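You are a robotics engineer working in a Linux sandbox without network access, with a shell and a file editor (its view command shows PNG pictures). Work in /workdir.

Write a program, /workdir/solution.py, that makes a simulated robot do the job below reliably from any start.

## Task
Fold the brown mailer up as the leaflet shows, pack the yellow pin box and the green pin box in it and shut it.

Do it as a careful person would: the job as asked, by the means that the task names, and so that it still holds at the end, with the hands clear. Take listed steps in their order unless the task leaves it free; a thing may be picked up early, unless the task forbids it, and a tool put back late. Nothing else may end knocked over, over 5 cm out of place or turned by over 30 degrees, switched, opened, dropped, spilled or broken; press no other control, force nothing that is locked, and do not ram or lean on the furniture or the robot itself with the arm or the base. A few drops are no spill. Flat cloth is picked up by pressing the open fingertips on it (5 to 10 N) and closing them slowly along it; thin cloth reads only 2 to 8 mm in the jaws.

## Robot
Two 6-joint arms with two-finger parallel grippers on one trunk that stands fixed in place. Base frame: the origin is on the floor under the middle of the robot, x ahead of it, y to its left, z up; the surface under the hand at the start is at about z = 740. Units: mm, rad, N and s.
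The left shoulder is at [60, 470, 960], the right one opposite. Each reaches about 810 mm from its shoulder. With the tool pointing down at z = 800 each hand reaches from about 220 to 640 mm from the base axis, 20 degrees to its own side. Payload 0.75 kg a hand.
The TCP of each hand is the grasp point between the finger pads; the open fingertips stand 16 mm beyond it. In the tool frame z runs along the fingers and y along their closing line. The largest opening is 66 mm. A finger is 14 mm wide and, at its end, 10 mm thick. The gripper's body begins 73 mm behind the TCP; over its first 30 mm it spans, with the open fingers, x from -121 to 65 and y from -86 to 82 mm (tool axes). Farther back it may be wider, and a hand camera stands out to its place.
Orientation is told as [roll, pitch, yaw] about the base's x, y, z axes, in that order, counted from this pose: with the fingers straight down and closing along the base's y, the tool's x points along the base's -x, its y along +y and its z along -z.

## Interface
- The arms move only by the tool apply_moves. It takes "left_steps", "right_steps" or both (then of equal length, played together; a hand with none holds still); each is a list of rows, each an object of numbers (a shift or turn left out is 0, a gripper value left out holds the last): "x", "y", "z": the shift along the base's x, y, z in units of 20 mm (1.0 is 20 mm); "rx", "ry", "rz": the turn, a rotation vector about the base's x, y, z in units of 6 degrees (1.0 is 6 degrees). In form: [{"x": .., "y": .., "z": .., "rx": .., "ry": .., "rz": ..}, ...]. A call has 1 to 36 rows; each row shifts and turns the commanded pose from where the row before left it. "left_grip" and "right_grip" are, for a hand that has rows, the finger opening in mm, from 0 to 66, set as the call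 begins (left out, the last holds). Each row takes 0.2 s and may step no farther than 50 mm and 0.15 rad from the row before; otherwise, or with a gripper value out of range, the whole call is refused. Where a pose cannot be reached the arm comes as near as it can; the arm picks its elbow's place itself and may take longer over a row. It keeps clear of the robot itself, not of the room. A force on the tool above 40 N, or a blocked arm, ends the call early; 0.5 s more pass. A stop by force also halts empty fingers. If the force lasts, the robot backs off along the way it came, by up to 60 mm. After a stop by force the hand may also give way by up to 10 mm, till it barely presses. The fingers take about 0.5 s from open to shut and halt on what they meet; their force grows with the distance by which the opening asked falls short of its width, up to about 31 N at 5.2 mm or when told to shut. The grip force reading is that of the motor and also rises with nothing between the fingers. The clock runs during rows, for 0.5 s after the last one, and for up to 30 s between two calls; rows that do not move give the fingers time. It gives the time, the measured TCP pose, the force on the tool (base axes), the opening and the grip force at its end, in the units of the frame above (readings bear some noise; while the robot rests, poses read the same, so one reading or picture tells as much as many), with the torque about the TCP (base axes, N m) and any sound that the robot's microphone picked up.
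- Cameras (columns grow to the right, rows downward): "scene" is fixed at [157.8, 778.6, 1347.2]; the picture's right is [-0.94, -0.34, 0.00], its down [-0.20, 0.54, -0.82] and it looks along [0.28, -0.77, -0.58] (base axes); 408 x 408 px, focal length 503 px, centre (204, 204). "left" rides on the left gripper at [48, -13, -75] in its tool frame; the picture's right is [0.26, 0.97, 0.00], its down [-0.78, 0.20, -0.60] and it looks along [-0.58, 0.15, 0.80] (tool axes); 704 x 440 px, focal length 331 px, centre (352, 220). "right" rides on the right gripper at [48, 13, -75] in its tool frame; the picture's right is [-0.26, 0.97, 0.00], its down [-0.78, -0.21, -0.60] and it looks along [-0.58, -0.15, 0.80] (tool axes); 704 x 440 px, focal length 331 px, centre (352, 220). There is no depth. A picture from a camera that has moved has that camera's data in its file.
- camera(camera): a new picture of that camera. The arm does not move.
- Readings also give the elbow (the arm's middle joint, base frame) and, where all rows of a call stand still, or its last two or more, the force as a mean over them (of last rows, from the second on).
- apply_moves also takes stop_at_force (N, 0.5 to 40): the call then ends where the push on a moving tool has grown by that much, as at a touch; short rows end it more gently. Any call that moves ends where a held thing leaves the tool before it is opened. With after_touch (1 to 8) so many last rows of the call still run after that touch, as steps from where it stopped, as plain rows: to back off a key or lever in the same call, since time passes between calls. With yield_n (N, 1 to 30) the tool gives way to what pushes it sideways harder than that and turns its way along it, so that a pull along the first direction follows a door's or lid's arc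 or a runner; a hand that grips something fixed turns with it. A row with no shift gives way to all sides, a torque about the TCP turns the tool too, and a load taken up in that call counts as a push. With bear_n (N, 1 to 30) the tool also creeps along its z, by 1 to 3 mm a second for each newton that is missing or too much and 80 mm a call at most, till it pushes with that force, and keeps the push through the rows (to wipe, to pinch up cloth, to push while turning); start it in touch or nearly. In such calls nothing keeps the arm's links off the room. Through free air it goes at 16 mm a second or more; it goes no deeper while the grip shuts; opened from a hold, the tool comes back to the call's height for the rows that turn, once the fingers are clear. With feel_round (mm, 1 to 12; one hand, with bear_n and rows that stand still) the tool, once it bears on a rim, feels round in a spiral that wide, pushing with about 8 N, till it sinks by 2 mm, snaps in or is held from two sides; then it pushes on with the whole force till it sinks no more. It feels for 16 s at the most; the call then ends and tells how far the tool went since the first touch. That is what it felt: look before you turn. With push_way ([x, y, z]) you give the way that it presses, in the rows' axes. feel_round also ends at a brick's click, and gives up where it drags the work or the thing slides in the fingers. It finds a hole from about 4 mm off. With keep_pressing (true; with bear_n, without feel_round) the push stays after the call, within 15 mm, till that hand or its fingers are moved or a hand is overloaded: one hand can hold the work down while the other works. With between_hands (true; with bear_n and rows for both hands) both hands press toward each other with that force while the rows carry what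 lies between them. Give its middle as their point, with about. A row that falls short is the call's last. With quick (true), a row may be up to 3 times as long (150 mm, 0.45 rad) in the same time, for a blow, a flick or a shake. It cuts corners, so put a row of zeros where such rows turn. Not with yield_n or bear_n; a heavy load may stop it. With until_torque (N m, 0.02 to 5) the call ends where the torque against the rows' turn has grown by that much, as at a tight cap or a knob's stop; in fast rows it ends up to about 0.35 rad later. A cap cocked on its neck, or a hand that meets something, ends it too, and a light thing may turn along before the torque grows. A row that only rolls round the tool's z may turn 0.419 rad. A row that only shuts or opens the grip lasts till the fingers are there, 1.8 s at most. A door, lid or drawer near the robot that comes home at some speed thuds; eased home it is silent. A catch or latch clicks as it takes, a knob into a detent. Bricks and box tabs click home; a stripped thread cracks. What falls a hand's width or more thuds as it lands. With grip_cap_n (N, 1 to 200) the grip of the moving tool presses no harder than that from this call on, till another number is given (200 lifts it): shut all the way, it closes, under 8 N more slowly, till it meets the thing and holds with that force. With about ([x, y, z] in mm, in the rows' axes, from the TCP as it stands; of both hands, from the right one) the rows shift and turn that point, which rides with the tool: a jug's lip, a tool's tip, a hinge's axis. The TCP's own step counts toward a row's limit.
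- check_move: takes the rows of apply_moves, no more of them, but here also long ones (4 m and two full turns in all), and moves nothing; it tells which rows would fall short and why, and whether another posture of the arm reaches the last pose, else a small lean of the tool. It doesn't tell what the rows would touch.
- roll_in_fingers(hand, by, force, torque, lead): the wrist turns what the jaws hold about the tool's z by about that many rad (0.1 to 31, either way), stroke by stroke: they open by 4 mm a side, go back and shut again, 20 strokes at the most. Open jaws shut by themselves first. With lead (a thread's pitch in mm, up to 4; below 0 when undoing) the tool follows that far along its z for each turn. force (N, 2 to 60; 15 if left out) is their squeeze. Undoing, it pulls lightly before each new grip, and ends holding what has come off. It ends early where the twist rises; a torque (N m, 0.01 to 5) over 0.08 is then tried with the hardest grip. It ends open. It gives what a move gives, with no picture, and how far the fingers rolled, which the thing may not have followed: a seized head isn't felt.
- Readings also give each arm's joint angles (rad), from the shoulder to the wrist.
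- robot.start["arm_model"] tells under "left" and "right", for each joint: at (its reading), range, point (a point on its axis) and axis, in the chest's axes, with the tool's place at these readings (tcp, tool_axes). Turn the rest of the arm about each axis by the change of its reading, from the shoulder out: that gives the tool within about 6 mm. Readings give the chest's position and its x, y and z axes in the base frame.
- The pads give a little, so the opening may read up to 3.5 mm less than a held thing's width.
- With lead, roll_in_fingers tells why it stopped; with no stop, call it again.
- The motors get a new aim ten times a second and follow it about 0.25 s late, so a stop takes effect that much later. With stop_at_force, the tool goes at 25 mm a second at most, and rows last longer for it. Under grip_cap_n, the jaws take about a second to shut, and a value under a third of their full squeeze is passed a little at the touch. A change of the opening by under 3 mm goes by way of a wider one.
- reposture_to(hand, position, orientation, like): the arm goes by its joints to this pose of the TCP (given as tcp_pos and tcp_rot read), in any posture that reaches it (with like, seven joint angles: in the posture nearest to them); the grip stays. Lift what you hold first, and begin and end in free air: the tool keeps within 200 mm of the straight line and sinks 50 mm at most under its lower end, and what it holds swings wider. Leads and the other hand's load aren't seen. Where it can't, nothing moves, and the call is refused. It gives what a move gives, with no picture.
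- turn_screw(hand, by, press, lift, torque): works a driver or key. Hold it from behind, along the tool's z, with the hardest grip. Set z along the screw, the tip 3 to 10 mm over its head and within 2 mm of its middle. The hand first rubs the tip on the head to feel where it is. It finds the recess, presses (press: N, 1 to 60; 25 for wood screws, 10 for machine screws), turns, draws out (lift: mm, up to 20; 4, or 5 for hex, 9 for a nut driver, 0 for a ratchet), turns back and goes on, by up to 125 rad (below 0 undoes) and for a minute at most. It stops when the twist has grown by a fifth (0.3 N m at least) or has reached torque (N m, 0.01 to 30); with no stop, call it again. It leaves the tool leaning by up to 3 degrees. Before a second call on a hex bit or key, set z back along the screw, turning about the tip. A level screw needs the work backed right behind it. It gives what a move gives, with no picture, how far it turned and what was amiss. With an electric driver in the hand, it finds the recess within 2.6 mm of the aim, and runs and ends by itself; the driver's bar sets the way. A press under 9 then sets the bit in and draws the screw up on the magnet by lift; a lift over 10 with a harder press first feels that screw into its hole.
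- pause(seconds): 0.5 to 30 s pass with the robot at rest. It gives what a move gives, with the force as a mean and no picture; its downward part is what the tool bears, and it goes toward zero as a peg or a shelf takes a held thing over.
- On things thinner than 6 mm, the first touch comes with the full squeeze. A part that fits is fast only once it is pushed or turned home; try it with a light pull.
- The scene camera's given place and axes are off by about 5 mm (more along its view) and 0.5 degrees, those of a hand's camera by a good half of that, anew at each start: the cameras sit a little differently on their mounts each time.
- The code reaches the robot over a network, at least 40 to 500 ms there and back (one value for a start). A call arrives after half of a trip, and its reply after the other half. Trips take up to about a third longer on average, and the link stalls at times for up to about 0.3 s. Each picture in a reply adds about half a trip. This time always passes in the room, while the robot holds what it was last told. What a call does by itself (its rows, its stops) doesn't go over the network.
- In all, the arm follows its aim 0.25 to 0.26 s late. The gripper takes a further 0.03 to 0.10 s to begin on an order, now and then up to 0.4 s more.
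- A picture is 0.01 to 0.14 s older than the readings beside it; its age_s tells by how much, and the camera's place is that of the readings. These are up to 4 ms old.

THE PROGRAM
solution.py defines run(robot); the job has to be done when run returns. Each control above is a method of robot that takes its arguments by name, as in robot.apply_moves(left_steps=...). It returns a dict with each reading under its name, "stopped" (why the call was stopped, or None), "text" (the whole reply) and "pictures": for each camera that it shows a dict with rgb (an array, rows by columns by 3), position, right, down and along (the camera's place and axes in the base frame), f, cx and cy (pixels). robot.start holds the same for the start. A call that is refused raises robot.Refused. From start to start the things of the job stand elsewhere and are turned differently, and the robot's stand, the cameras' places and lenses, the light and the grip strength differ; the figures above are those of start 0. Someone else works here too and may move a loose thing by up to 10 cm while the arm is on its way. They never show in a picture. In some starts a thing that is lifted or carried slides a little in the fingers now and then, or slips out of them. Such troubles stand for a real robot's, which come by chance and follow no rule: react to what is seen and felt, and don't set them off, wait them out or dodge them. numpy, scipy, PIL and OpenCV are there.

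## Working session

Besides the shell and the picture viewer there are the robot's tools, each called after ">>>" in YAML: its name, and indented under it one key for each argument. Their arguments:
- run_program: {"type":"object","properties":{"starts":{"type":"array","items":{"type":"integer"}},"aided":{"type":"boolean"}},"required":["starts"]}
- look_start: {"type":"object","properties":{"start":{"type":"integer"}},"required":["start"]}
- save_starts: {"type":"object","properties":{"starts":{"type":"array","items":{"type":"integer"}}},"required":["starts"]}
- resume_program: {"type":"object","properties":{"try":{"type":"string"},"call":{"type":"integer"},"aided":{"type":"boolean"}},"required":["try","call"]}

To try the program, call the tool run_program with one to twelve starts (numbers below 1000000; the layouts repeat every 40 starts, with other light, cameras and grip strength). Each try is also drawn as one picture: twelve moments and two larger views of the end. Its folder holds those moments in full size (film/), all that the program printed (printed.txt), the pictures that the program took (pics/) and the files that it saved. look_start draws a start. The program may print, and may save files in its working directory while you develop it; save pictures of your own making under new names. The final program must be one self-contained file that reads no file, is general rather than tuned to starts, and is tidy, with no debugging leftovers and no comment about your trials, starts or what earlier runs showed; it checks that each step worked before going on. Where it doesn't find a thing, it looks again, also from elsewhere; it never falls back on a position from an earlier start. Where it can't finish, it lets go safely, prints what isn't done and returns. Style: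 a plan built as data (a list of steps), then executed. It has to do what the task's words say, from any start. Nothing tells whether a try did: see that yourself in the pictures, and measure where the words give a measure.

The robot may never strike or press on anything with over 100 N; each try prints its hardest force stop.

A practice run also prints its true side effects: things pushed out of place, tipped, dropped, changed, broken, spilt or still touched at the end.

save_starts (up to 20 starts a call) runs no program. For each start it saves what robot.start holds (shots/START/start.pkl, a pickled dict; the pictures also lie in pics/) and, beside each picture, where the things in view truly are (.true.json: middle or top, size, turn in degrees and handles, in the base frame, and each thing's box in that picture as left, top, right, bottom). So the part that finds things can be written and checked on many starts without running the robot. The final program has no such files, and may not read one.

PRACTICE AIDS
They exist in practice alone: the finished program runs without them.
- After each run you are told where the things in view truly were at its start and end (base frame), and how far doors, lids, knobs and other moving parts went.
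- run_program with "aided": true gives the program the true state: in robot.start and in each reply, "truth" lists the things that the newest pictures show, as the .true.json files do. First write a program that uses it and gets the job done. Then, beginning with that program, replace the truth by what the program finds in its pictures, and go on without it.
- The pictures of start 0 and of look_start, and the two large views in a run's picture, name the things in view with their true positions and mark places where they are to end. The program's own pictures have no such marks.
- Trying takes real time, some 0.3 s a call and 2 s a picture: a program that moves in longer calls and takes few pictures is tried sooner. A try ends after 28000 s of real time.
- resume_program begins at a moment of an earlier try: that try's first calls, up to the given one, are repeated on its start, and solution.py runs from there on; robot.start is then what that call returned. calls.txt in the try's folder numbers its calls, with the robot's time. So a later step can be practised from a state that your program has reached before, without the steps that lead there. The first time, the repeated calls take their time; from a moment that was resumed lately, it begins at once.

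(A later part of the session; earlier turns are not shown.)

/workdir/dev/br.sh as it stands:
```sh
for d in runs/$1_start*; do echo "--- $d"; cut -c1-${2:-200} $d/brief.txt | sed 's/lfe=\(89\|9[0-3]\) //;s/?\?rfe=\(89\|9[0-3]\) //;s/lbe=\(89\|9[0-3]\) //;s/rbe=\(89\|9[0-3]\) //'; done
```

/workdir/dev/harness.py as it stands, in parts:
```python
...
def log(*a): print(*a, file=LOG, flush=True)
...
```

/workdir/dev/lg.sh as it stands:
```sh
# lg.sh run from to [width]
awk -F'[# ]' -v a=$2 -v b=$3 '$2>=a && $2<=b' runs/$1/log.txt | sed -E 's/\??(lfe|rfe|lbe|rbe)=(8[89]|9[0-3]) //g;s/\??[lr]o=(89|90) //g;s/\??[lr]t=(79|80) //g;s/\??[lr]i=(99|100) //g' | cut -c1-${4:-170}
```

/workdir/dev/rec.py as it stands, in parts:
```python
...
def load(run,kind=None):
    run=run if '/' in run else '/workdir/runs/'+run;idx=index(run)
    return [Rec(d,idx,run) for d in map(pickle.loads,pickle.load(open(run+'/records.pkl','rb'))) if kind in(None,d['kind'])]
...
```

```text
truly, parts that move: brown mailer right back ear turns from 90 (shut) to 0 (open) degrees: 0 at the start, -39.4 to 172 on the way, 89.5 at the end; brown mailer right inner wall turns from 90 (shut) to 0 (open) degrees: -0 at the start, -0 to 112.4 on the way, 98.8 at the end; brown mailer right wall top turns from 90 (shut) to 0 (open) degrees: -0 at the start, -0 to 99 on the way, 80.3 at the end; brown mailer right outer wall turns from 90 (shut) to 0 (open) degrees: -0 at the start, -0.1 to 90.5 on the way, 89.6 at the end; brown mailer right lid wing turns from 90 (shut) to 0 (open) degrees: 0 at the start, -29.6 to 172 on the way, 99.5 at the end; brown mailer left back ear turns from 90 (shut) to 0 (open) degrees: 0 at the start, -44.5 to 172 on the way, 89.5 at the end; brown mailer left outer wall turns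 from 90 (shut) to 0 (open) degrees: -0 at the start, -0.1 to 90.5 on the way, 89.6 at the end; brown mailer left wall top turns from 90 (shut) to 0 (open) degrees: -0 at the start, -0.1 to 99.1 on the way, 80.2 at the end
DONE

start 25: the program ran to its end; ended at 822 s after 395 calls; force stops 0; side effects: none; picture: runs/068_start25/film.png
truly, at the start (base frame, mm): brown mailer middle [384.0, -187.0, 741.0], turned -78.0 degrees; yellow pin box middle [520.0, 78.0, 748.0], turned 66.0 degrees; brown mailer inside top [388.0, -187.0, 743.0], turned -78.0 degrees; green pin box middle [513.0, -397.0, 748.0], turned 66.0 degrees; brown mailer left inner wall middle [345.0, -10.0, 741.0], turned to -0.0 degrees (shut 90.0, open 0.0); brown mailer left wall top middle [352.0, -39.0, 741.0], turned to -0.0 degrees (shut 90.0, open 0.0); brown mailer left outer wall middle [358.0, -69.0, 741.0], turned to -0.0 degrees (shut 90.0, open 0.0); brown mailer left back ear middle [436.0, -61.0, 741.0], turned to 0.0 degrees (shut 90.0, open 0.0); brown mailer right inner wall middle [422.0, -365.0, 741.0], turned to -0.0 degrees (shut 90.0, open 0.0); brown mailer left front ear middle [284.0, -94.0, 741.0], turned to -0.0 degrees (shut 90.0, open 0.0); brown mailer right wall top middle [416.0, -336.0, 741.0], turned to -0.0 degrees (shut 90.0, open 0.0); brown mailer right outer wall middle [409.0, -306.0, 741.0], turned to -0.0 degrees (shut 90.0, open 0.0); brown mailer left lid wing middle [516.0, -54.0, 741.0], turned to 0.0 degrees (shut 90.0, open 0.0); brown mailer right front ear middle [332.0, -314.0, 741.0], turned to -0.0 degrees (shut 90.0, open 0.0); brown mailer right back ear middle [483.0, -281.0, 741.0], turned to 0.0 degrees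 (shut 90.0, open 0.0); brown mailer back wall middle [461.0, -171.0, 741.0], turned to -0.0 degrees (shut 90.0, open 0.0)
truly, at the end (base frame, mm): brown mailer middle [359.0, -11.0, 741.0], turned -87.0 degrees; brown mailer right wall top middle [365.0, -101.0, 797.0], turned to 79.2 degrees (shut 90.0, open 0.0); brown mailer left wall top middle [354.0, 79.0, 797.0], turned to 80.0 degrees (shut 90.0, open 0.0); brown mailer right outer wall middle [365.0, -104.0, 769.0], turned to 89.6 degrees (shut 90.0, open 0.0); brown mailer right inner wall middle [364.0, -97.0, 771.0], turned to 99.9 degrees (shut 90.0, open 0.0); brown mailer left outer wall middle [354.0, 82.0, 769.0], turned to 89.6 degrees (shut 90.0, open 0.0); brown mailer left inner wall middle [354.0, 75.0, 771.0], turned to 99.1 degrees (shut 90.0, open 0.0); brown mailer left lid wing middle [355.0, 67.0, 776.0], turned to 100.0 degrees (shut 90.0, open 0.0); brown mailer lid middle [359.0, -11.0, 795.0], turned to 90.0 degrees (shut 90.0, open 0.0); brown mailer tuck flap middle [310.0, -14.0, 770.0], turned to 89.6 degrees (shut 90.0, open 0.0); brown mailer front wall middle [307.0, -14.0, 769.0], turned to 89.0 degrees (shut 90.0, open 0.0); brown mailer back wall middle [410.0, -8.0, 769.0], turned to 91.4 degrees (shut 90.0, open 0.0); leaflet middle [748.0, -127.0, 873.0], turned -89.0 degrees
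truly, parts that move: brown mailer left inner wall turns from 90 (shut) to 0 (open) degrees: -0 at the start, -0 to 114.7 on the way, 99.1 at the end; brown mailer left wall top turns from 90 (shut) to 0 (open) degrees: -0 at the start, -0.8 to 99.3 on the way, 80 at the end; brown mailer left outer wall turns from 90 (shut) to 0 (open) degrees: -0 at the start, -0.1 to 90.5 on the way, 89.6 at the end; brown mailer left back ear turns from 90 (shut) to 0 (open) degrees: 0 at the start, -41 to 172 on the way, 89.5 at the end; brown mailer right inner wall turns from 90 (shut) to 0 (open) degrees: -0 at the start, -0.1 to 115.1 on the way, 99.9 at the end; brown mailer left front ear turns from 90 (shut) to 0 (open) degrees: -0 at the start, -36.4 to 172 on the way, 89.4 at the end; brown mailer right wall top turns from 90 (shut) to 0 (open) degrees: -0 at the start, -0 to 99.1 on the way, 79.2 at the end; brown mailer right outer wall turns from 90 (shut) to 0 (open) degrees: -0 at the start, -0.1 to 90.5 on the way, 89.6 at the end
DONE

start 26: the program ran to its end; ended at 785 s after 395 calls; force stops 0; side effects: none; picture: runs/068_start26/film.png
truly, at the start (base frame, mm): brown mailer middle [287.0, -38.0, 741.0], turned -69.0 degrees; yellow pin box middle [335.0, 241.0, 748.0], turned -152.0 degrees; brown mailer inside top [291.0, -37.0, 743.0], turned -69.0 degrees; green pin box middle [306.0, -330.0, 748.0], turned 170.0 degrees; brown mailer right inner wall middle [351.0, -208.0, 741.0], turned to -0.0 degrees (shut 90.0, open 0.0); brown mailer right wall top middle [340.0, -180.0, 741.0], turned to -0.0 degrees (shut 90.0, open 0.0); brown mailer right outer wall middle [330.0, -151.0, 741.0], turned to -0.0 degrees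 (shut 90.0, open 0.0); brown mailer right back ear middle [399.0, -116.0, 741.0], turned to 0.0 degrees (shut 90.0, open 0.0); brown mailer right front ear middle [254.0, -171.0, 741.0], turned to -0.0 degrees (shut 90.0, open 0.0); brown mailer right lid wing middle [470.0, -79.0, 741.0], turned to 0.0 degrees (shut 90.0, open 0.0); brown mailer left outer wall middle [245.0, 75.0, 741.0], turned to -0.0 degrees (shut 90.0, open 0.0); brown mailer left wall top middle [234.0, 104.0, 741.0], turned to -0.0 degrees (shut 90.0, open 0.0); brown mailer left back ear middle [320.0, 94.0, 741.0], turned to 0.0 degrees (shut 90.0, open 0.0); brown mailer left inner wall middle [223.0, 132.0, 741.0], turned to -0.0 degrees (shut 90.0, open 0.0); brown mailer back wall middle [361.0, -10.0, 741.0], turned to -0.0 degrees (shut 90.0, open 0.0); brown mailer front wall middle [213.0, -66.0, 741.0], turned to 0.0 degrees (shut 90.0, open 0.0)
truly, at the end (base frame, mm): brown mailer middle [357.0, -22.0, 741.0], turned -86.0 degrees; brown mailer left wall top middle [351.0, 68.0, 797.0], turned to 79.6 degrees (shut 90.0, open 0.0); brown mailer right wall top middle [363.0, -112.0, 797.0], turned to 80.0 degrees (shut 90.0, open 0.0); brown mailer right outer wall middle [363.0, -116.0, 769.0], turned to 89.6 degrees (shut 90.0, open 0.0); brown mailer left outer wall middle [351.0, 71.0, 769.0], turned to 89.6 degrees (shut 90.0, open 0.0); brown mailer right inner wall middle [363.0, -108.0, 771.0], turned to 99.1 degrees (shut 90.0, open 0.0); brown mailer left inner wall middle [351.0, 64.0, 771.0], turned to 99.5 degrees (shut 90.0, open 0.0); brown mailer lid middle [357.0, -22.0, 795.0], turned to 90.6 degrees (shut 90.0, open 0.0); brown mailer tuck flap middle [308.0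, -25.0, 769.0], turned to 89.0 degrees (shut 90.0, open 0.0); brown mailer front wall middle [305.0, -26.0, 769.0], turned to 89.0 degrees (shut 90.0, open 0.0); brown mailer back wall middle [408.0, -19.0, 769.0], turned to 91.4 degrees (shut 90.0, open 0.0); leaflet middle [703.0, -74.0, 873.0], turned -91.0 degrees
truly, parts that move: brown mailer right inner wall turns from 90 (shut) to 0 (open) degrees: -0 at the start, -0 to 116.6 on the way, 99.1 at the end; brown mailer right wall top turns from 90 (shut) to 0 (open) degrees: -0 at the start, -0 to 99.1 on the way, 80 at the end; brown mailer right outer wall turns from 90 (shut) to 0 (open) degrees: -0 at the start, -0.1 to 90.5 on the way, 89.6 at the end; brown mailer right back ear turns from 90 (shut) to 0 (open) degrees: 0 at the start, -37.5 to 172 on the way, 89.5 at the end; brown mailer right front ear turns from 90 (shut) to 0 (open) degrees: -0 at the start, -36.8 to 172 on the way, 89.4 at the end; brown mailer right lid wing turns from 90 (shut) to 0 (open) degrees: 0 at the start, -32 to 172 on the way, 100.2 at the end; brown mailer left outer wall turns from 90 (shut) to 0 (open) degrees: -0 at the start, -0.1 to 90.5 on the way, 89.6 at the end; brown mailer left wall top turns from 90 (shut) to 0 (open) degrees: -0 at the start, -0 to 99.3 on the way, 79.6 at the end
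DONE

start 27: the program ran to its end; ended at 746 s after 451 calls; force stops 1, the hardest at 40 N; side effects: none; picture: runs/068_start27/film.png
truly, at the start (base frame, mm): brown mailer middle [308.0, -68.0, 741.0], turned -76.0 degrees; yellow pin box middle [293.0, 218.0, 748.0], turned -110.0 degrees; brown mailer inside top [312.0, -67.0, 743.0], turned -76.0 degrees; green pin box middle [298.0, -450.0, 748.0], turned -105.0 degrees; brown mailer left back ear middle [355.0, 60.0, 741.0], turned to 0.0 degrees (shut 90.0, open 0.0); brown mailer left outer wall middle [278.0, 49.0, 741.0], turned to -0.0 degrees (shut 90.0, open 0.0); brown mailer left wall top middle [270.0, 79.0, 741.0], turned to -0.0 degrees (shut 90.0, open 0.0); brown mailer left lid wing middle [435.0, 70.0, 741.0], turned to 0.0 degrees (shut 90.0, open 0.0); brown mailer left inner wall middle [263.0, 108.0, 741.0], turned to -0.0 degrees (shut 90.0, open 0.0); brown mailer back wall middle [385.0, -48.0, 741.0], turned to -0.0 degrees (shut 90.0, open 0.0); brown mailer lid middle [460.0, -29.0, 741.0], turned to -0.0 degrees (shut 90.0, open 0.0); brown mailer left front ear middle [205.0, 22.0, 741.0], turned to -0.0 degrees (shut 90.0, open 0.0); brown mailer right inner wall middle [354.0, -244.0, 741.0], turned to -0.0 degrees (shut 90.0, open 0.0); brown mailer right wall top middle [346.0, -215.0, 741.0], turned to -0.0 degrees (shut 90.0, open 0.0); brown mailer right outer wall middle [338.0, -185.0, 741.0], turned to -0.0 degrees (shut 90.0, open 0.0); brown mailer front wall middle [232.0, -87.0, 741.0], turned to 0.0 degrees (shut 90.0, open 0.0)
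truly, at the end (base frame, mm): brown mailer middle [412.0, -16.0, 741.0], turned -89.0 degrees; yellow pin box middle [313.0, 241.0, 748.0], turned 0.0 degrees; brown mailer inside top [416.0, -16.0, 743.0], turned -89.0 degrees; green pin box middle [298.0, -450.0, 748.0], turned -105.0 degrees; brown mailer left lid wing middle [459.0, 87.0, 847.0], turned to 5.8 degrees (shut 90.0, open 0.0); brown mailer right lid wing middle [467.0, -117.0, 847.0], turned to -3.9 degrees (shut 90.0, open 0.0); brown mailer left wall top middle [410.0, 74.0, 797.0], turned to 76.7 degrees (shut 90.0, open 0.0); brown mailer right wall top middle [414.0, -106.0, 797.0], turned to 79.9 degrees (shut 90.0, open 0.0); brown mailer left outer wall middle [410.0, 77.0, 769.0], turned to 89.6 degrees (shut 90.0, open 0.0); brown mailer left front ear middle [381.0, 73.0, 768.0], turned to 89.5 degrees (shut 90.0, open 0.0); brown mailer left inner wall middle [410.0, 70.0, 771.0], turned to 102.3 degrees (shut 90.0, open 0.0); brown mailer right outer wall middle [414.0, -109.0, 769.0], turned to 89.6 degrees (shut 90.0, open 0.0); brown mailer right front ear middle [385.0, -107.0, 768.0], turned to 89.5 degrees (shut 90.0, open 0.0); brown mailer left back ear middle [439.0, 75.0, 767.0], turned to 89.5 degrees (shut 90.0, open 0.0); brown mailer right inner wall middle [414.0, -102.0, 771.0], turned to 99.2 degrees (shut 90.0, open 0.0); brown mailer right back ear middle [443.0, -105.0, 767.0], turned to 89.5 degrees (shut 90.0, open 0.0)
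truly, parts that move: brown mailer left back ear turns from 90 (shut) to 0 (open) degrees: 0 at the start, -35.3 to 172 on the way, 89.5 at the end; brown mailer left outer wall turns from 90 (shut) to 0 (open) degrees: -0 at the start, -0.1 to 90.5 on the way, 89.6 at the end; brown mailer left wall top turns from 90 (shut) to 0 (open) degrees: -0 at the start, -0.1 to 88.3 on the way, 76.7 at the end; brown mailer left lid wing turns from 90 (shut) to 0 (open) degrees: 0 at the start, -8.2 to 12.4 on the way, 5.8 at the end; brown mailer left inner wall turns from 90 (shut) to 0 (open) degrees: -0 at the start, -0 to 113.5 on the way, 102.3 at the end; brown mailer back wall turns from 90 (shut) to 0 (open) degrees: -0 at the start, -0 to 147.8 on the way, 90.5 at the end; brown mailer lid turns from 90 (shut) to 0 (open) degrees: -0 at the start, -17 to 8.3 on the way, -0.7 at the end; brown mailer left front ear turns from 90 (shut) to 0 (open) degrees: -0 at the start, -34.6 to 172 on the way, 89.5 at the end
FAILED 11 roll the left side wall in it does not hold

start 28: the program ran to its end; ended at 701 s after 389 calls; force stops 0; side effects: none; picture: runs/068_start28/film.png
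truly, at the start (base frame, mm): brown mailer middle [321.0, -28.0, 741.0], turned -100.0 degrees; yellow pin box middle [350.0, 290.0, 748.0], turned 13.0 degrees; brown mailer inside top [324.0, -29.0, 743.0], turned -100.0 degrees; green pin box middle [535.0, -244.0, 748.0], turned -134.0 degrees; brown mailer right back ear middle [377.0, -153.0, 741.0], turned to 0.0 degrees (shut 90.0, open 0.0); brown mailer right lid wing middle [457.0, -156.0, 741.0], turned to 0.0 degrees (shut 90.0, open 0.0); brown mailer right wall top middle [294.0, -178.0, 741.0], turned to -0.0 degrees (shut 90.0, open 0.0); brown mailer right outer wall middle [299.0, -148.0, 741.0], turned to -0.0 degrees (shut 90.0, open 0.0); brown mailer right inner wall middle [289.0, -207.0, 741.0], turned to -0.0 degrees (shut 90.0, open 0.0); brown mailer left wall top middle [347.0, 121.0, 741.0], turned to -0.0 degrees (shut 90.0, open 0.0); brown mailer left inner wall middle [352.0, 151.0, 741.0], turned to -0.0 degrees (shut 90.0, open 0.0); brown mailer left outer wall middle [342.0, 91.0, 741.0], turned to -0.0 degrees (shut 90.0, open 0.0); brown mailer back wall middle [398.0, -42.0, 741.0], turned to -0.0 degrees (shut 90.0, open 0.0); brown mailer left front ear middle [264.0, 96.0, 741.0], turned to -0.0 degrees (shut 90.0, open 0.0); brown mailer lid middle [475.0, -56.0, 741.0], turned to -0.0 degrees (shut 90.0, open 0.0); brown mailer left back ear middle [417.0, 69.0, 741.0], turned to 0.0 degrees (shut 90.0, open 0.0)
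truly, at the end (base frame, mm): brown mailer middle [343.0, -15.0, 741.0], turned -89.0 degrees; brown mailer right wall top middle [343.0, -106.0, 797.0], turned to 79.6 degrees (shut 90.0, open 0.0); brown mailer left wall top middle [342.0, 75.0, 797.0], turned to 80.2 degrees (shut 90.0, open 0.0); brown mailer right outer wall middle [344.0, -109.0, 769.0], turned to 89.6 degrees (shut 90.0, open 0.0); brown mailer left outer wall middle [342.0, 78.0, 769.0], turned to 89.6 degrees (shut 90.0, open 0.0); brown mailer right inner wall middle [343.0, -102.0, 771.0], turned to 99.5 degrees (shut 90.0, open 0.0); brown mailer left inner wall middle [342.0, 71.0, 771.0], turned to 98.9 degrees (shut 90.0, open 0.0); brown mailer lid middle [343.0, -15.0, 795.0], turned to 90.0 degrees (shut 90.0, open 0.0); brown mailer front wall middle [291.0, -16.0, 769.0], turned to 89.0 degrees (shut 90.0, open 0.0); brown mailer back wall middle [393.0, -15.0, 769.0], turned to 91.4 degrees (shut 90.0, open 0.0); leaflet middle [716.0, 65.0, 873.0], turned -91.0 degrees
truly, parts that move: brown mailer right back ear turns from 90 (shut) to 0 (open) degrees: 0 at the start, -31.4 to 172 on the way, 89.5 at the end; brown mailer right lid wing turns from 90 (shut) to 0 (open) degrees: 0 at the start, -34 to 172 on the way, 99.6 at the end; brown mailer right wall top turns from 90 (shut) to 0 (open) degrees: -0 at the start, -0 to 99 on the way, 79.6 at the end; brown mailer right outer wall turns from 90 (shut) to 0 (open) degrees: -0 at the start, -0.1 to 90.5 on the way, 89.6 at the end; brown mailer right inner wall turns from 90 (shut) to 0 (open) degrees: -0 at the start, -0 to 114.2 on the way, 99.5 at the end; brown mailer left wall top turns from 90 (shut) to 0 (open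) degrees: -0 at the start, -0 to 99.3 on the way, 80.2 at the end; brown mailer left inner wall turns from 90 (shut) to 0 (open) degrees: -0 at the start, -0 to 114.9 on the way, 98.9 at the end; brown mailer left outer wall turns from 90 (shut) to 0 (open) degrees: -0 at the start, -0.1 to 90.5 on the way, 89.6 at the end
DONE
```

```bash
cd /workdir && bash dev/br.sh 068 200 | grep -v '^1[78] .* x1 '
```

```text
--- runs/068_start17
#280 TROUBLE the left hand has missed the yellow pin box ['pack:1648', 'pick:1594', 'pinch:977'] ?F=89 ?B=91 lo=90 lt=80 li=99 ro=90 rt=80 ?ri=99 lw=-6 rw=2 M=(353,-16,741)
12 the yellow pin box #308 t547 x2 ?F=89 ?B=91 lo=90 lt=80 li=99 ro=90 rt=80 ri=99 lw=-6 rw=2 M=(353,-12,741)/0/0
--- runs/068_start18
#300 TROUBLE the right hand has missed the green pin box ['pack:1648', 'pick:1594', 'pinch:977'] ?F=90 ?B=91 lo=90 lt=79 li=100 ro=90 rt=79 ri=100 rw=4 M=(364,-18,741)/0/0
13  the green pin box #329 t632 x2 ?F=90 ?B=91 lo=90 lt=79 li=100 ro=90 rt=79 ri=100 rw=4 M=(364,-18,741)/0/0
--- runs/068_start19
#325 TROUBLE the green pin box has slipped out ['pack:1659', 'carry:1601'] F=90 ?B=84 ?lo=90 lt=79 li=100 ro=90 rt=80 ri=99 M=(361,-16,741)/-1/0
13  the green pin box #353 t609 x2 ?F=90 ?B=84 lo=90 lt=79 li=100 ro=90 rt=80 ri=99 M=(360,-19,741)/0/0
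--- runs/068_start20
#100 fit err (0.1,-0.6) 0.3 q0.77 
#100 fit err (-0.1,-0.5) 0.3 q0.77 
#305 TROUBLE the right hand has missed the green pin box ['pack:1648', 'pick:1594', 'pinch:977'] F=90 B=88 ?lo=90 lt=80 li=99 ?ro=90 rt=79 ri=100 lw=-4 M=(361,-14,741)/-1/
13  the green pin box #334 t665 x2 ?F=90 ?B=88 lo=90 lt=80 li=99 ro=90 rt=79 ri=100 lw=-4 M=(361,-17,741)/0/0
--- runs/068_start21
#285 TROUBLE the right hand has missed the green pin box ['pack:1648', 'pick:1594', 'pinch:977'] F=90 ?B=83 ?lo=90 lt=79 li=100 ro=90 rt=79 ?ri=100 lw=6 M=(357,-14,741)/-1
13  the green pin box #311 t548 x2 ?F=90 ?B=83 lo=90 lt=79 li=100 ro=90 rt=79 ri=100 lw=6 M=(357,-17,741)/-1/0
--- runs/068_start23
#141 fit err (-1.5,-0.9) 0.1 q0.80 
#141 fit err (-1.5,-0.9) 0.1 q0.79 
#141 fit err (-1.8,-1.0) 0.2 q0.80 
--- runs/068_start25
--- runs/068_start26
#20 TROUBLE the left hand has missed the yellow pin box ['park:1626', 'pick:1594', 'pinch:977']  M=(287,-38,741)/21/0
#162 fit err (-0.3,1.6) 0.0 q0.88 lw:-17/-0
--- runs/068_start27
#64 TROUBLE a move was stopped: left hand out of reach, approached as far as the arm can ['fold_back_wall:1288', 'press_down:1115', 'bear:347'] ?rw=21 M=(329,-23,741)/3/0
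4 d the back wall up #107 t190 x2 ?B=89 lbe=-17 rbe=-17 rw=-4 M=(313,-29,741)/-9/0
#280 fit err (-1.7,0.1) -0.1 q0.97 li:47/101
#284 fit err (-1.6,1.0) -0.1 q0.91 li:47/101
#290 fit err (-2.2,0.4) -0.2 q0.97 li:47/101
#294 fit err (-0.9,-2.0) 0.4 q0.93 li:47/101
#323 fit err (-0.5,-0.4) -0.1 q0.94 lt:38/78 li:47/101
#327 fit err (1.7,-1.4) 0.2 q0.92 li:47/101
#346 STOP stopped in row 1 (left hand): the force on the tool passed its limit a
#352 fit err (0.7,0.2) -0.3 q0.97 li:47/100
#357 fit err (2.6,-0.7) 0.1 q0.90 li:47/100
#382 fit err (1.1,-0.2) -0.0 q0.96 li:47/101
#386 fit err (-1.6,0.9) -0.3 q0.95 li:47/101
#392 fit err (-0.7,-1.0) -0.3 q0.98 li:47/101
#396 fit err (2.8,-2.3) 0.0 q0.93 li:47/101
#421 fit err (0.5,-0.6) -0.1 q0.97 lt:35/77 li:47/102
#426 fit err (2.3,-1.8) -0.0 q0.91 li:47/102
#451 fit err (0.7,-0.1) -0.0 q0.97 li:47/102
FAILED 11 roll the left side wall in it does not hold
--- runs/068_start28
```

```bash
cd /workdir && bash dev/lg.sh 068_start27 255 281 | cut -c1-200; grep -n -i click runs/068_start27/log.txt | cut -c1-200; bash dev/lg.sh 068_start27 60 66 | cut -c1-200;  bash dev/lg.sh 068_start27 340 348 | cut -c1-200
```

```text
#255 nudge_back_wall:1383 L(20,195,112) e(0,0,-1) F(15,-5,-8) w0 | F=90 B=91 rw=-4 M=(410,-8,742)/-3/0
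#256 fold_side_wall:1400 L(-24,239,51) e(-2,-1,1) F(5,-3,5) w0 | F=90 B=91 rw=-4 M=(410,-8,742)/-3/0
#257 fold_side_wall:1403 L(-25,231,11) e(-3,1,-1) F(-11,4,8) w0 R(-50,-53,44) e(1,-1,-1) F(10,12,-9) w3 | F=90 B=91 rw=-4 M=(411,-12,753)/-3/7
#258 fold_side_wall:1404 L(-22,185,44) e(0,2,-2) F(-3,3,-9) w0 | F=90 B=91 lo=9 lt=5 li=4 rw=-4 M=(412,-13,754)/-3/7
#259 fold_side_wall:1405 R(-49,-47,38) e(2,0,0) F(-8,-11,6) w3 | F=90 B=91 lo=24 lt=8 li=7 ?rw=-4 M=(412,-10,743)/-4/0
#260 fold_side_wall:1406 L(-12,136,82) e(10,14,-3) F(-12,24,3) w0 | F=91 ?B=91 lo=64 lt=8 li=6 lw=2 ?rw=-4 M=(412,-10,742)/-3/1
#261 fold_side_wall:1407 L(-17,102,78) e(5,2,-0) F(-13,16,1) w56 | F=91 ?B=91 lt=37 li=13 lw=6 ?rw=-4 M=(411,-10,742)/-3/1
#262 fold_side_wall:1408 L(-19,86,46) e(3,-2,4) F(-12,16,6) w56 | F=91 ?B=91 lt=83 li=28 lw=6 ?rw=-4 M=(411,-10,741)/-3/0
#263 fold_side_wall:1409 L(-20,81,18) e(2,-1,4) F(-15,19,6) w37 | F=91 B=83 lbe=94 lt=88 li=62 ?lw=6 ?rw=-4 M=(410,-9,742)/-3/0
#264 fold_side_wall:1411 L(-18,90,18) e(4,2,2) F(16,-14,-5) w14 | F=91 ?B=83 lt=68 li=107 lw=6 ?rw=-4 M=(411,-10,742)/-3/0
#265 fold_side_wall:1412 L(-17,91,18) e(5,3,2) F(6,-2,-6) w10 | F=91 ?B=83 lt=69 li=111 lw=6 ?rw=-4 M=(412,-10,742)/-3/0
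#266 fold_side_wall:1413 L(-19,91,18) e(3,1,2) F(17,-16,-6) w8 | F=91 ?B=83 lt=66 li=114 lw=6 ?rw=-4 M=(411,-9,742)/-3/0
#267 fold_side_wall:1414 L(-20,91,18) e(2,1,2) F(15,-15,-7) w9 | F=91 ?B=83 lt=66 li=114 lw=6 ?rw=-4 M=(410,-9,742)/-3/0
#268 fold_side_wall:1418 L(-21,92,18) e(1,2,-0) F(3,1,-1) w9 | F=91 ?B=83 lt=66 li=114 lw=6 ?rw=-4 M=(410,-8,742)/-2/0
#269 fold_side_wall:1418 L(-22,92,16) e(0,2,-0) F(-7,10,9) w10 | F=90 ?B=83 lt=74 li=106 lw=6 ?rw=-4 M=(410,-8,741)/-2/0
#270 fold_side_wall:1418 L(-22,92,14) e(0,2,-0) F(-5,8,11) w10 | F=90 ?B=83 lt=75 li=105 lw=6 ?rw=-4 M=(410,-8,741)/-2/0
#271 fold_side_wall:1418 L(-22,92,9) e(0,2,-4) F(-9,14,9) w10 | F=90 B=83 lt=78 li=102 ?lw=6 ?rw=-4 M=(410,-8,741)/-2/0
#272 fold_side_wall:1418 L(-22,92,8) e(0,2,-4) F(9,-5,4) w10 | F=90 B=83 li=101 ?lw=6 ?rw=-4 M=(410,-8,741)/-2/0
#273 fold_side_wall:1418 L(-23,92,7) e(-1,3,-3) F(9,-8,6) w10 | F=90 B=83 li=101 ?lw=6 ?rw=-4 M=(410,-8,741)/-2/0
#274 fold_side_wall:1419 L(-26,91,6) e(-4,1,-4) F(5,-5,3) w26 | F=90 B=83 lt=78 li=101 ?lw=6 ?rw=-4 M=(410,-8,742)/-3/0
#275 fold_side_wall:1420 L(-23,149,110) e(-1,-1,-0) F(16,-12,-4) w26 | F=90 B=83 lt=78 li=101 lw=6 ?rw=-4 M=(411,-9,742)/-3/0
#276 let_front_go:1146 R(-49,-45,36) e(2,2,-2) F(0,-1,2) w24 | F=90 B=83 lt=78 li=101 lw=6 ?rw=-4 M=(411,-9,741)/-3/0
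#277 let_front_go:1147 R(-46,-138,121) e(-1,2,1) F(11,10,-7) w24 | ?F=90 ?B=83 lt=78 li=101 lw=6 rw=-4 M=(411,-9,741)/-3/0
#278 observe:993 L(-34,214,139) e(-2,1,-1) F(16,-5,-6) w66 R(-8,-216,140) e(0,0,-0) F(-2,2,-10) w66 | ?F=90 ?B=83 lt=78 li=101 lw=6 rw=-4 M=(411,-9,741)/-3/0
#281 hold_front:1136 L(-50,58,62) e(-1,1,0) F(-11,11,6) w34 | F=90 B=83 lt=78 li=101 lw=6 rw=-4 M=(411,-9,741)/-3/0
225:#240 HEARD click
#61 fit err (0.8,0.7) -0.2 q0.97 
#62 press_down:1113 L(-41,86,13) e(-1,2,-2) F(-6,9,8) w50 | ?rw=21 M=(329,-23,742)/3/0
#63 press_down:1114 L(-40,83,9) e(0,-1,1) F(-5,8,11) w50 | ?rw=21 M=(329,-23,741)/3/0
#64 press_down:1115 L(-40,83,9) e(0,0,0) F(0,1,11) w50 | ?rw=21 M=(329,-23,741)/3/0
#65 get_clear:1767 L(-41,83,9) e(-1,0,-0) F(-2,5,12) w66 R(58,-218,141) e(0,0,0) F(9,3,-6) w66 | ?rw=21 M=(329,-23,742)/3/0
#66 get_clear:1776 L(-41,83,9) e(0,0,0) F(0,1,11) w66 | ?rw=21 M=(329,-23,742)/3/0
#340 fold_side_wall:1418 L(-19,92,15) e(3,2,-1) F(8,-4,-2) w9 | F=90 ?B=91 lt=69 li=111 lw=6 ?rw=-4 M=(409,-18,742)/0/0
#341 fold_side_wall:1418 L(-19,92,14) e(3,2,-0) F(15,-15,0) w9 | F=90 ?B=91 lt=73 li=107 lw=6 ?rw=-4 M=(408,-18,741)/0/0
#342 fold_side_wall:1418 L(-19,92,12) e(3,2,-1) F(-11,19,9) w10 | F=90 ?B=91 lt=76 li=104 lw=6 ?rw=-4 M=(408,-18,741)/0/0
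#343 fold_side_wall:1418 L(-20,92,11) e(2,2,-0) F(7,-5,5) w9 | F=90 ?B=91 lt=76 li=104 lw=6 ?rw=-4 M=(408,-18,741)/0/0
#344 fold_side_wall:1418 L(-20,92,11) e(2,2,1) F(7,-4,9) w9 | F=90 ?B=91 lt=76 li=104 lw=6 ?rw=-4 M=(408,-18,741)/0/0
#345 fold_side_wall:1418 L(-21,92,5) e(1,3,-4) F(7,-5,11) w9 | F=90 ?B=91 lw=6 ?rw=-4 M=(408,-18,741)/0/0
#346 fold_side_wall:1419 L(-22,93,5) e(0,0,0) F(-4,6,1) w19 | F=90 ?B=91 lw=6 ?rw=-4 M=(409,-18,741)/0/0
#347 fold_side_wall:1420 L(-22,151,108) e(0,1,-2) F(14,-13,-2) w19 | F=90 B=91 lw=6 ?rw=-4 M=(409,-18,742)/0/0
#348 let_front_go:1146 R(-52,-45,38) e(0,1,1) F(2,2,1) w24 | F=90 B=91 lw=6 ?rw=-4 M=(409,-18,741)/0/0
```

```bash
cd /workdir && for a in "17 274 284" "18 294 302" "20 299 307" "21 279 287" "26 14 22"; do set -- $a; echo == $1; bash dev/lg.sh 068_start$1 $2 $3 | cut -d'|' -f1 | cut -c1-120; done; bash dev/lg.sh 068_start18 385 410 | sed 's/lo=.*M=/M=/' | cut -c1-190
```

```text
== 17
#274 fit err (0.9,1.2) -0.3 q0.98 
#275 pick:1584 L(-44,259,75) e(0,0,-0) F(3,-3,5) w66 
#276 yellow pin err (3,1) -1
#277 pick:1590 L(-43,260,27) e(0,0,-0) F(4,-4,6) w66 
#278 pick:1591 L(-41,260,17) e(1,0,12) F(-2,3,33) w66 
#279 ease:353 L(-42,261,18) e(-1,1,-1) F(6,-5,-9) w66 
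#280 pick:1594 L(-42,261,19) e(-1,1,0) F(1,-2,-8) w0 
#281 get_clear:1767 L(-41,261,19) e(0,1,0) F(9,-7,-7) w24 R(-20,-218,140) e(-2,-1,-0) F(6,1,-4) w66 
#282 get_clear:1776 L(-25,260,71) e(1,-1,-1) F(-3,1,-9) w24 
#283 get_clear:1776 L(-25,261,120) e(2,1,-0) F(-2,0,-11) w24 
#284 observe:993 L(-22,216,139) e(-2,1,-1) F(1,-3,5) w66 
== 18
#294 fit err (-1.0,-0.7) -0.0 q0.96 
#295 pick:1584 R(-48,-262,75) e(-1,1,1) F(2,1,6) w66 
#296 green pin err (2,-1) 0
#297 pick:1590 R(-46,-262,27) e(0,1,2) F(3,1,6) w66 
#298 pick:1590 R(-47,-262,25) e(-1,0,0) F(3,2,4) w66 
#299 pick:1591 R(-48,-263,4) e(-1,-1,0) F(0,0,5) w66 
#300 pick:1594 R(-48,-263,3) e(-2,-1,-1) F(-5,-4,3) w0 
#301 get_clear:1767 L(-19,212,140) e(-1,0,-0) F(7,-3,-4) w66 R(-48,-263,3) e(-2,-1,-1) F(1,0,3) w24 
#302 get_clear:1776 R(-31,-261,55) e(2,2,-0) F(-1,0,-9) w24 
== 20
#300 fit err (1.2,0.7) 0.3 q0.99 
#301 pick:1584 R(129,-486,74) e(-1,-1,-1) F(-14,-1,2) w66 
#302 green pin err (1,-1) -1
#303 pick:1590 R(130,-479,26) e(1,0,0) F(-12,0,5) w66 
#304 pick:1591 R(130,-481,6) e(1,-2,1) F(-5,0,5) w66 
#305 pick:1594 R(130,-482,4) e(1,-2,-1) F(-13,-1,5) w0 
#306 get_clear:1767 L(-24,212,141) e(-2,2,1) F(7,-4,-4) w66 R(131,-481,4) e(2,-2,-1) F(4,1,3) w24 
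#307 get_clear:1776 R(139,-468,59) e(1,0,3) F(0,0,-9) w24 
== 21
#279 fit err (-2.6,0.6) 0.1 q0.97 
#280 pick:1584 R(11,-378,76) e(0,1,0) F(4,3,7) w66 
#281 green pin err (-3,-6) -1
#282 pick:1590 R(12,-356,26) e(0,-1,0) F(-10,-5,6) w66 
#283 pick:1591 R(21,-351,16) e(9,5,11) F(-17,-10,29) w65 
#284 ease:353 R(21,-350,17) e(0,1,-1) F(-1,-2,-10) w66 
#285 pick:1594 R(22,-349,18) e(0,1,0) F(-1,-2,-9) w0 
#286 get_clear:1767 L(-22,211,141) e(0,2,1) F(6,-4,-5) w66 R(22,-350,18) e(1,1,0) F(4,3,-8) w24 
#287 get_clear:1776 R(9,-341,70) e(0,0,-1) F(-1,-2,-10) w24 
== 26
#14 yellow pin err (-2,-1) 1
#15 pick:1590 L(138,245,23) e(-2,1,-3) F(0,-1,6) w66 
#16 pick:1590 L(139,243,26) e(-1,-2,-0) F(-1,3,-9) w66 
#17 pick:1590 L(141,244,27) e(1,-1,1) F(5,-13,-8) w66 
#18 pick:1590 L(140,245,26) e(0,1,-0) F(-3,12,3) w66 
#19 pick:1591 L(142,240,8) e(2,-5,3) F(-1,-2,5) w66 
#20 pick:1594 L(141,241,5) e(2,-4,-0) F(-1,2,4) w0 
#21 get_clear:1767 L(141,242,4) e(1,-3,-1) F(-2,1,4) w24 R(-65,-180,110) e(-1,0,2) F(5,3,-4) w66 
#22 get_clear:1776 L(127,241,57) e(2,1,-0) F(0,4,-10) w24 
== 17 tuck the lid in #385 t766 x1 F=89 B=91 L=91 T=89 lw=100 ?rw=100 M=(356,-23,741)/4/0
== 18 press the lid home #395 t783 x1 F=89 B=91 L=91 T=89 lw=100 ?rw=100 M=(357,-22,741)/4/0
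#385 tuck_lid_in:1494 R(66,5,182) e(-1,1,1) F(-16,-18,-4) w40 | ?F=84 B=88 T=57 lw=100 rw=100 M=(362,-12,741)/-1/0
#386 tuck_lid_in:1499 R(-13,6,119) e(-3,2,3) F(-1,1,7) w40 | F=84 B=91 L=40 T=95 lw=100 rw=100 M=(362,-12,741)/-1/0
#387 tuck_lid_in:1502 L(76,16,40) e(0,1,0) F(-13,11,6) w0 | F=84 B=91 L=41 T=94 lw=100 rw=100 M=(362,-12,741)/-1/0
#388 tuck_lid_in:1503 L(62,14,41) e(2,-1,1) F(16,-9,-9) w0 | F=84 B=91 L=42 T=94 lw=100 rw=100 M=(362,-12,741)/-1/0
#389 tuck_lid_in:1507 L(62,14,41) e(-1,-1,1) F(19,-11,-9) w0 R(-8,5,107) e(1,2,4) F(-12,-16,5) w41 | F=84 B=91 L=45 T=116 lw=100 rw=100 M=(363,-12,741)/0/0
#390 tuck_lid_in:1507 L(63,15,40) e(0,0,1) F(15,-10,-2) w0 R(-13,5,95) e(2,1,1) F(-6,-3,6) w41 | F=84 B=91 L=53 T=117 lw=100 rw=100 M=(364,-12,741)/1/0
#391 tuck_lid_in:1507 L(63,16,41) e(0,1,1) F(-10,8,6) w0 R(-15,6,90) e(3,2,8) F(5,16,1) w41 | F=84 B=91 L=56 T=117 lw=100 rw=100 M=(364,-11,741)/1/0
#392 tuck_lid_in:1507 L(61,15,40) e(-2,-1,1) F(-4,5,5) w0 R(-17,4,71) e(5,0,2) F(0,6,9) w46 | F=84 B=91 L=65 T=117 lw=100 rw=100 M=(362,-12,741)/1/0
#393 tuck_lid_in:1510 R(-27,5,74) e(5,1,12) F(-12,-17,15) w45 | F=84 B=91 L=71 T=107 lw=100 rw=100 M=(355,-11,741)/-1/0
#394 insist:1210 R(-32,5,58) e(0,1,-3) F(0,0,7) w40 | F=84 B=91 L=90 T=89 lw=100 rw=100 M=(354,-10,741)/0/0
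#395 STOP stopped in row 1 (right hand): the held thing left the tool; the comma
#395 insist:1210 R(-32,5,57) e(0,0,0) F(-4,-7,1) w40 | F=84 B=91 L=91 T=88 lw=100 rw=100 M=(354,-11,741)/0/0
#396 insist:1210 R(-33,4,56) e(-1,0,-5) F(11,19,5) w40 | F=84 B=91 L=91 T=88 lw=100 rw=100 M=(354,-11,741)/0/0
#397 tuck_lid_in:1512 L(90,169,46) e(1,-1,7) F(13,-5,-10) w0 R(-29,7,117) e(-1,3,4) F(2,4,-6) w40 | F=84 B=91 L=91 T=88 lw=100 rw=100 M=(353,-12,741)/0/0
#398 observe:993 L(-19,214,148) e(4,-1,8) F(12,-4,-3) w66 R(-17,-218,133) e(1,-3,-7) F(11,5,-5) w66 | ?F=84 ?B=91 ?L=91 ?T=88 lw=100 rw=100 M=(353,-12,741)/0/0
#400 fit err (1.5,-0.0) 0.2 q0.98 
#401 press_lid_home:1521 R(-48,-10,75) e(-3,-6,-1) F(-5,-11,3) w0 | F=84 B=91 L=91 T=88 lw=100 rw=100 M=(353,-12,741)/0/0
#402 press_lid_home:1521 R(-45,-6,76) e(0,-2,-0) F(-10,-16,1) w0 | F=84 B=91 L=91 T=88 lw=100 rw=100 M=(353,-12,741)/0/0
#403 press_lid_home:1524 R(-45,-6,53) e(0,-2,-2) F(3,5,13) w0 | F=84 B=91 L=91 T=88 lw=100 rw=100 M=(354,-11,741)/0/0
#404 pause {'stopped': None, 'time': 785.0, 'left_force': [5.5, -2.3, -4.0], 'left_mean force': [7.08, -2.6, -4.39], 'right_force': [3.6, 3.6, 13.1], 'right_mean force': 
#405 press_lid_home:1526 R(-44,-2,105) e(1,2,-0) F(1,0,-8) w0 | F=84 B=91 L=91 T=88 lw=100 rw=100 M=(354,-11,741)/0/0
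#406 observe:993 R(-20,-214,137) e(-1,1,-3) F(11,5,-5) w66 | F=84 ?B=91 L=91 T=88 lw=100 rw=100 M=(354,-11,741)/0/0
#408 fit err (0.5,-0.7) 0.2 q0.98 
#410 fit err (0.6,-0.7) 0.2 q0.98 
```

```bash
cd /workdir && for d in runs/06[3-8]_start*; do python - $d <<'E'
import sys,re
L=[l for l in open(sys.argv[1]+'/log.txt') if l.startswith('#')]
out=[]
for i,l in enumerate(L):
    if 'fold_side_wall' in l and ' w0 ' in l and re.search(r' [LR]\(-?\d+,-?1[23]\d,(7[6-9]|8\d)\)',l):
        g=lambda l,k:(re.search(r'\b%s=(-?\d+)'%k,l) or [0,'0'])[1]
        h=re.search(r' ([LR])\(',l)[1].lower();nud=any('nudge' in x for x in L[i-9:i])
        out.append('%s%s e%s B%s L%s w%s o%s top%s>%s B%s'%(h,'*' if nud else ' ',re.search(r'e(\(.*?\))',l)[1],g(l,'B'),g(l,'L'),g(L[i+1],h+'w'),g(l,h+'o'),g(L[i+2],h+'t'),g(L[i+3],h+'t'),g(L[i+3],'B')))
print(sys.argv[1][5:],' | '.join(out[:2]))
E
done; grep -h "pin err\|pin " runs/068_start{18,20,26}/log.txt | head -0; python - <<'E'
import pickle
for r,n in(('17',280),('18',300),('20',305),('21',285),('26',20)):
    R=[d for d in map(pickle.loads,pickle.load(open(f'/workdir/runs/068_start{r}/records.pkl','rb'))) if d['kind']=='pin' and n-7<d['n']<n+22]
    print(r,[(d['n'],d['truth'][d['name']+' pin box']['centre']) for d in R[:2]])
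E
```

```text
063_start43 r* e(1,0,0) B88 L2 w-2 o76 top99>99 B87 | l* e(3,1,0) B91 L0 w-7 o75 top98>99 B91
063_start45 r* e(3,-1,2) B88 L2 w2 o73 top99>99 B88 | l* e(2,1,-1) B91 L0 w-5 o75 top98>99 B91
063_start51 r* e(1,-2,-1) B88 L0 w0 o73 top99>99 B88 | l* e(1,2,-1) B91 L0 w-5 o77 top98>100 B91
063_start54 
063_start62 r* e(1,-1,-1) B88 L0 w2 o74 top99>99 B88 | l* e(12,15,-2) B91 L0 w2 o64 top86>90 B84
063_start69 r* e(3,-1,2) B87 L0 w4 o74 top99>99 B87 | l* e(2,1,-0) B91 L0 w-7 o77 top98>100 B91
064_start40 r* e(2,-2,1) B88 L-3 w2 o74 top99>99 B88 | l  e(3,1,1) B88 L-3 w-6 o76 top99>99 B88
064_start41 r* e(2,-2,0) B88 L0 w0 o73 top99>99 B88 | l  e(2,2,-0) B88 L0 w-6 o77 top98>99 B88
064_start44 r* e(1,-1,-0) B86 L0 w3 o74 top68>99 B86 | l* e(1,1,-1) B91 L0 w-3 o76 top97>99 B91
064_start46 r* e(3,-2,1) B89 L0 w-2 o73 top99>99 B89 | l  e(1,2,-0) B89 L0 w-3 o77 top97>99 B89
064_start47 r* e(2,-2,1) B88 L0 w0 o74 top99>99 B88 | l  e(1,-1,-1) B88 L0 w-7 o78 top98>0 B0
064_start48 
066_start10 r* e(1,-2,0) B88 L0 w2 o73 top99>98 B88 | l* e(2,2,-0) B91 L0 w-4 o75 top99>99 B91
066_start12 r* e(3,-2,1) B88 L0 w2 o74 top99>99 B88 | l* e(2,1,-0) B91 L0 w-7 o75 top99>99 B91
066_start13 r* e(2,-1,-0) B87 L0 w3 o74 top98>99 B87 | l* e(2,2,-1) B91 L0 w-3 o75 top99>99 B91
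066_start15 r* e(2,-2,2) B87 L0 w-3 o74 top98>99 B87 | l* e(10,13,-3) B91 L0 w6 o64 top83>88 B83
066_start16 r* e(3,-1,0) B86 L0 w2 o74 top98>98 B86 | l* e(3,2,2) B91 L0 w-3 o69 top99>99 B91
066_start2 r* e(1,-2,-1) B89 L-4 w0 o74 top99>99 B88 | l  e(2,1,-0) B88 L-5 w-7 o78 top99>99 B88
066_start48 r* e(3,-1,1) B88 L0 w-2 o75 top79>99 B88 | l* e(4,2,0) B91 L0 w0 o72 top99>99 B91
066_start9 r* e(2,-2,1) B88 L2 w0 o74 top99>99 B88 | l* e(11,16,-5) B91 L2 w7 o64 top82>89 B83
067_start14 r* e(2,-2,1) B83 L0 w0 o74 top87>93 B85 | l* e(-1,2,-2) B91 L0 w0 o0 top0>0 B91
067_start54 r* e(1,-1,-1) B88 L0 w-4 o75 top99>99 B88 | l* e(1,1,-2) B91 L0 w0 o76 top99>99 B91
068_start17 r* e(2,-2,1) B88 L0 w2 o73 top99>99 B88 | l* e(2,2,-1) B91 L0 w-6 o75 top99>99 B91
068_start18 r* e(3,-2,1) B88 L0 w4 o75 top99>99 B87 | l* e(2,2,-0) B91 L0 w0 o75 top98>99 B91
068_start19 r* e(3,-1,1) B88 L0 w0 o75 top99>99 B88 | l* e(11,13,-3) B91 L2 w0 o64 top86>90 B84
068_start20 r* e(1,-1,-0) B89 L0 w0 o74 top99>99 B88 | l  e(3,2,-0) B88 L0 w-4 o75 top99>99 B88
068_start21 r* e(1,-1,0) B88 L0 w0 o75 top90>99 B88 | l* e(10,14,-3) B91 L0 w6 o64 top81>88 B83
068_start23 r* e(1,-1,1) B89 L0 w4 o74 top99>99 B89 | l  e(1,2,-1) B89 L0 w-7 o75 top99>99 B89
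068_start25 r* e(3,-1,1) B88 L0 w-3 o74 top99>99 B88 | l  e(2,2,-0) B88 L0 w-5 o77 top99>99 B88
068_start26 r* e(1,-2,1) B89 L0 w3 o73 top99>99 B89 | l  e(1,0,1) B89 L0 w-6 o77 top99>99 B89
068_start27 r* e(1,0,-0) B89 L0 w-4 o76 top68>99 B88 | l* e(10,14,-3) B91 L0 w6 o64 top83>88 B83
068_start28 r* e(1,-1,-0) B87 L2 w0 o74 top99>99 B87 | l* e(1,1,-0) B91 L0 w-2 o74 top99>99 B91
17 [(276, [308.0, 244.0, 748.0]), (290, [280.0, 292.0, 748.0])]
18 [(296, [315.0, -280.0, 748.0]), (310, [374.0, -285.0, 748.0])]
20 [(302, [486.0, -493.0, 748.0]), (315, [476.0, -430.0, 748.0])]
21 [(281, [364.0, -363.0, 748.0]), (295, [388.0, -300.0, 748.0])]
26 [(14, [335.0, 241.0, 748.0]), (27, [263.0, 278.0, 748.0])]Traceback (most recent call last):
  File "<stdin>", line 2, in <module>
FileNotFoundError: [Errno 2] No such file or directory: 'runs/065_start40/log.txt'
```

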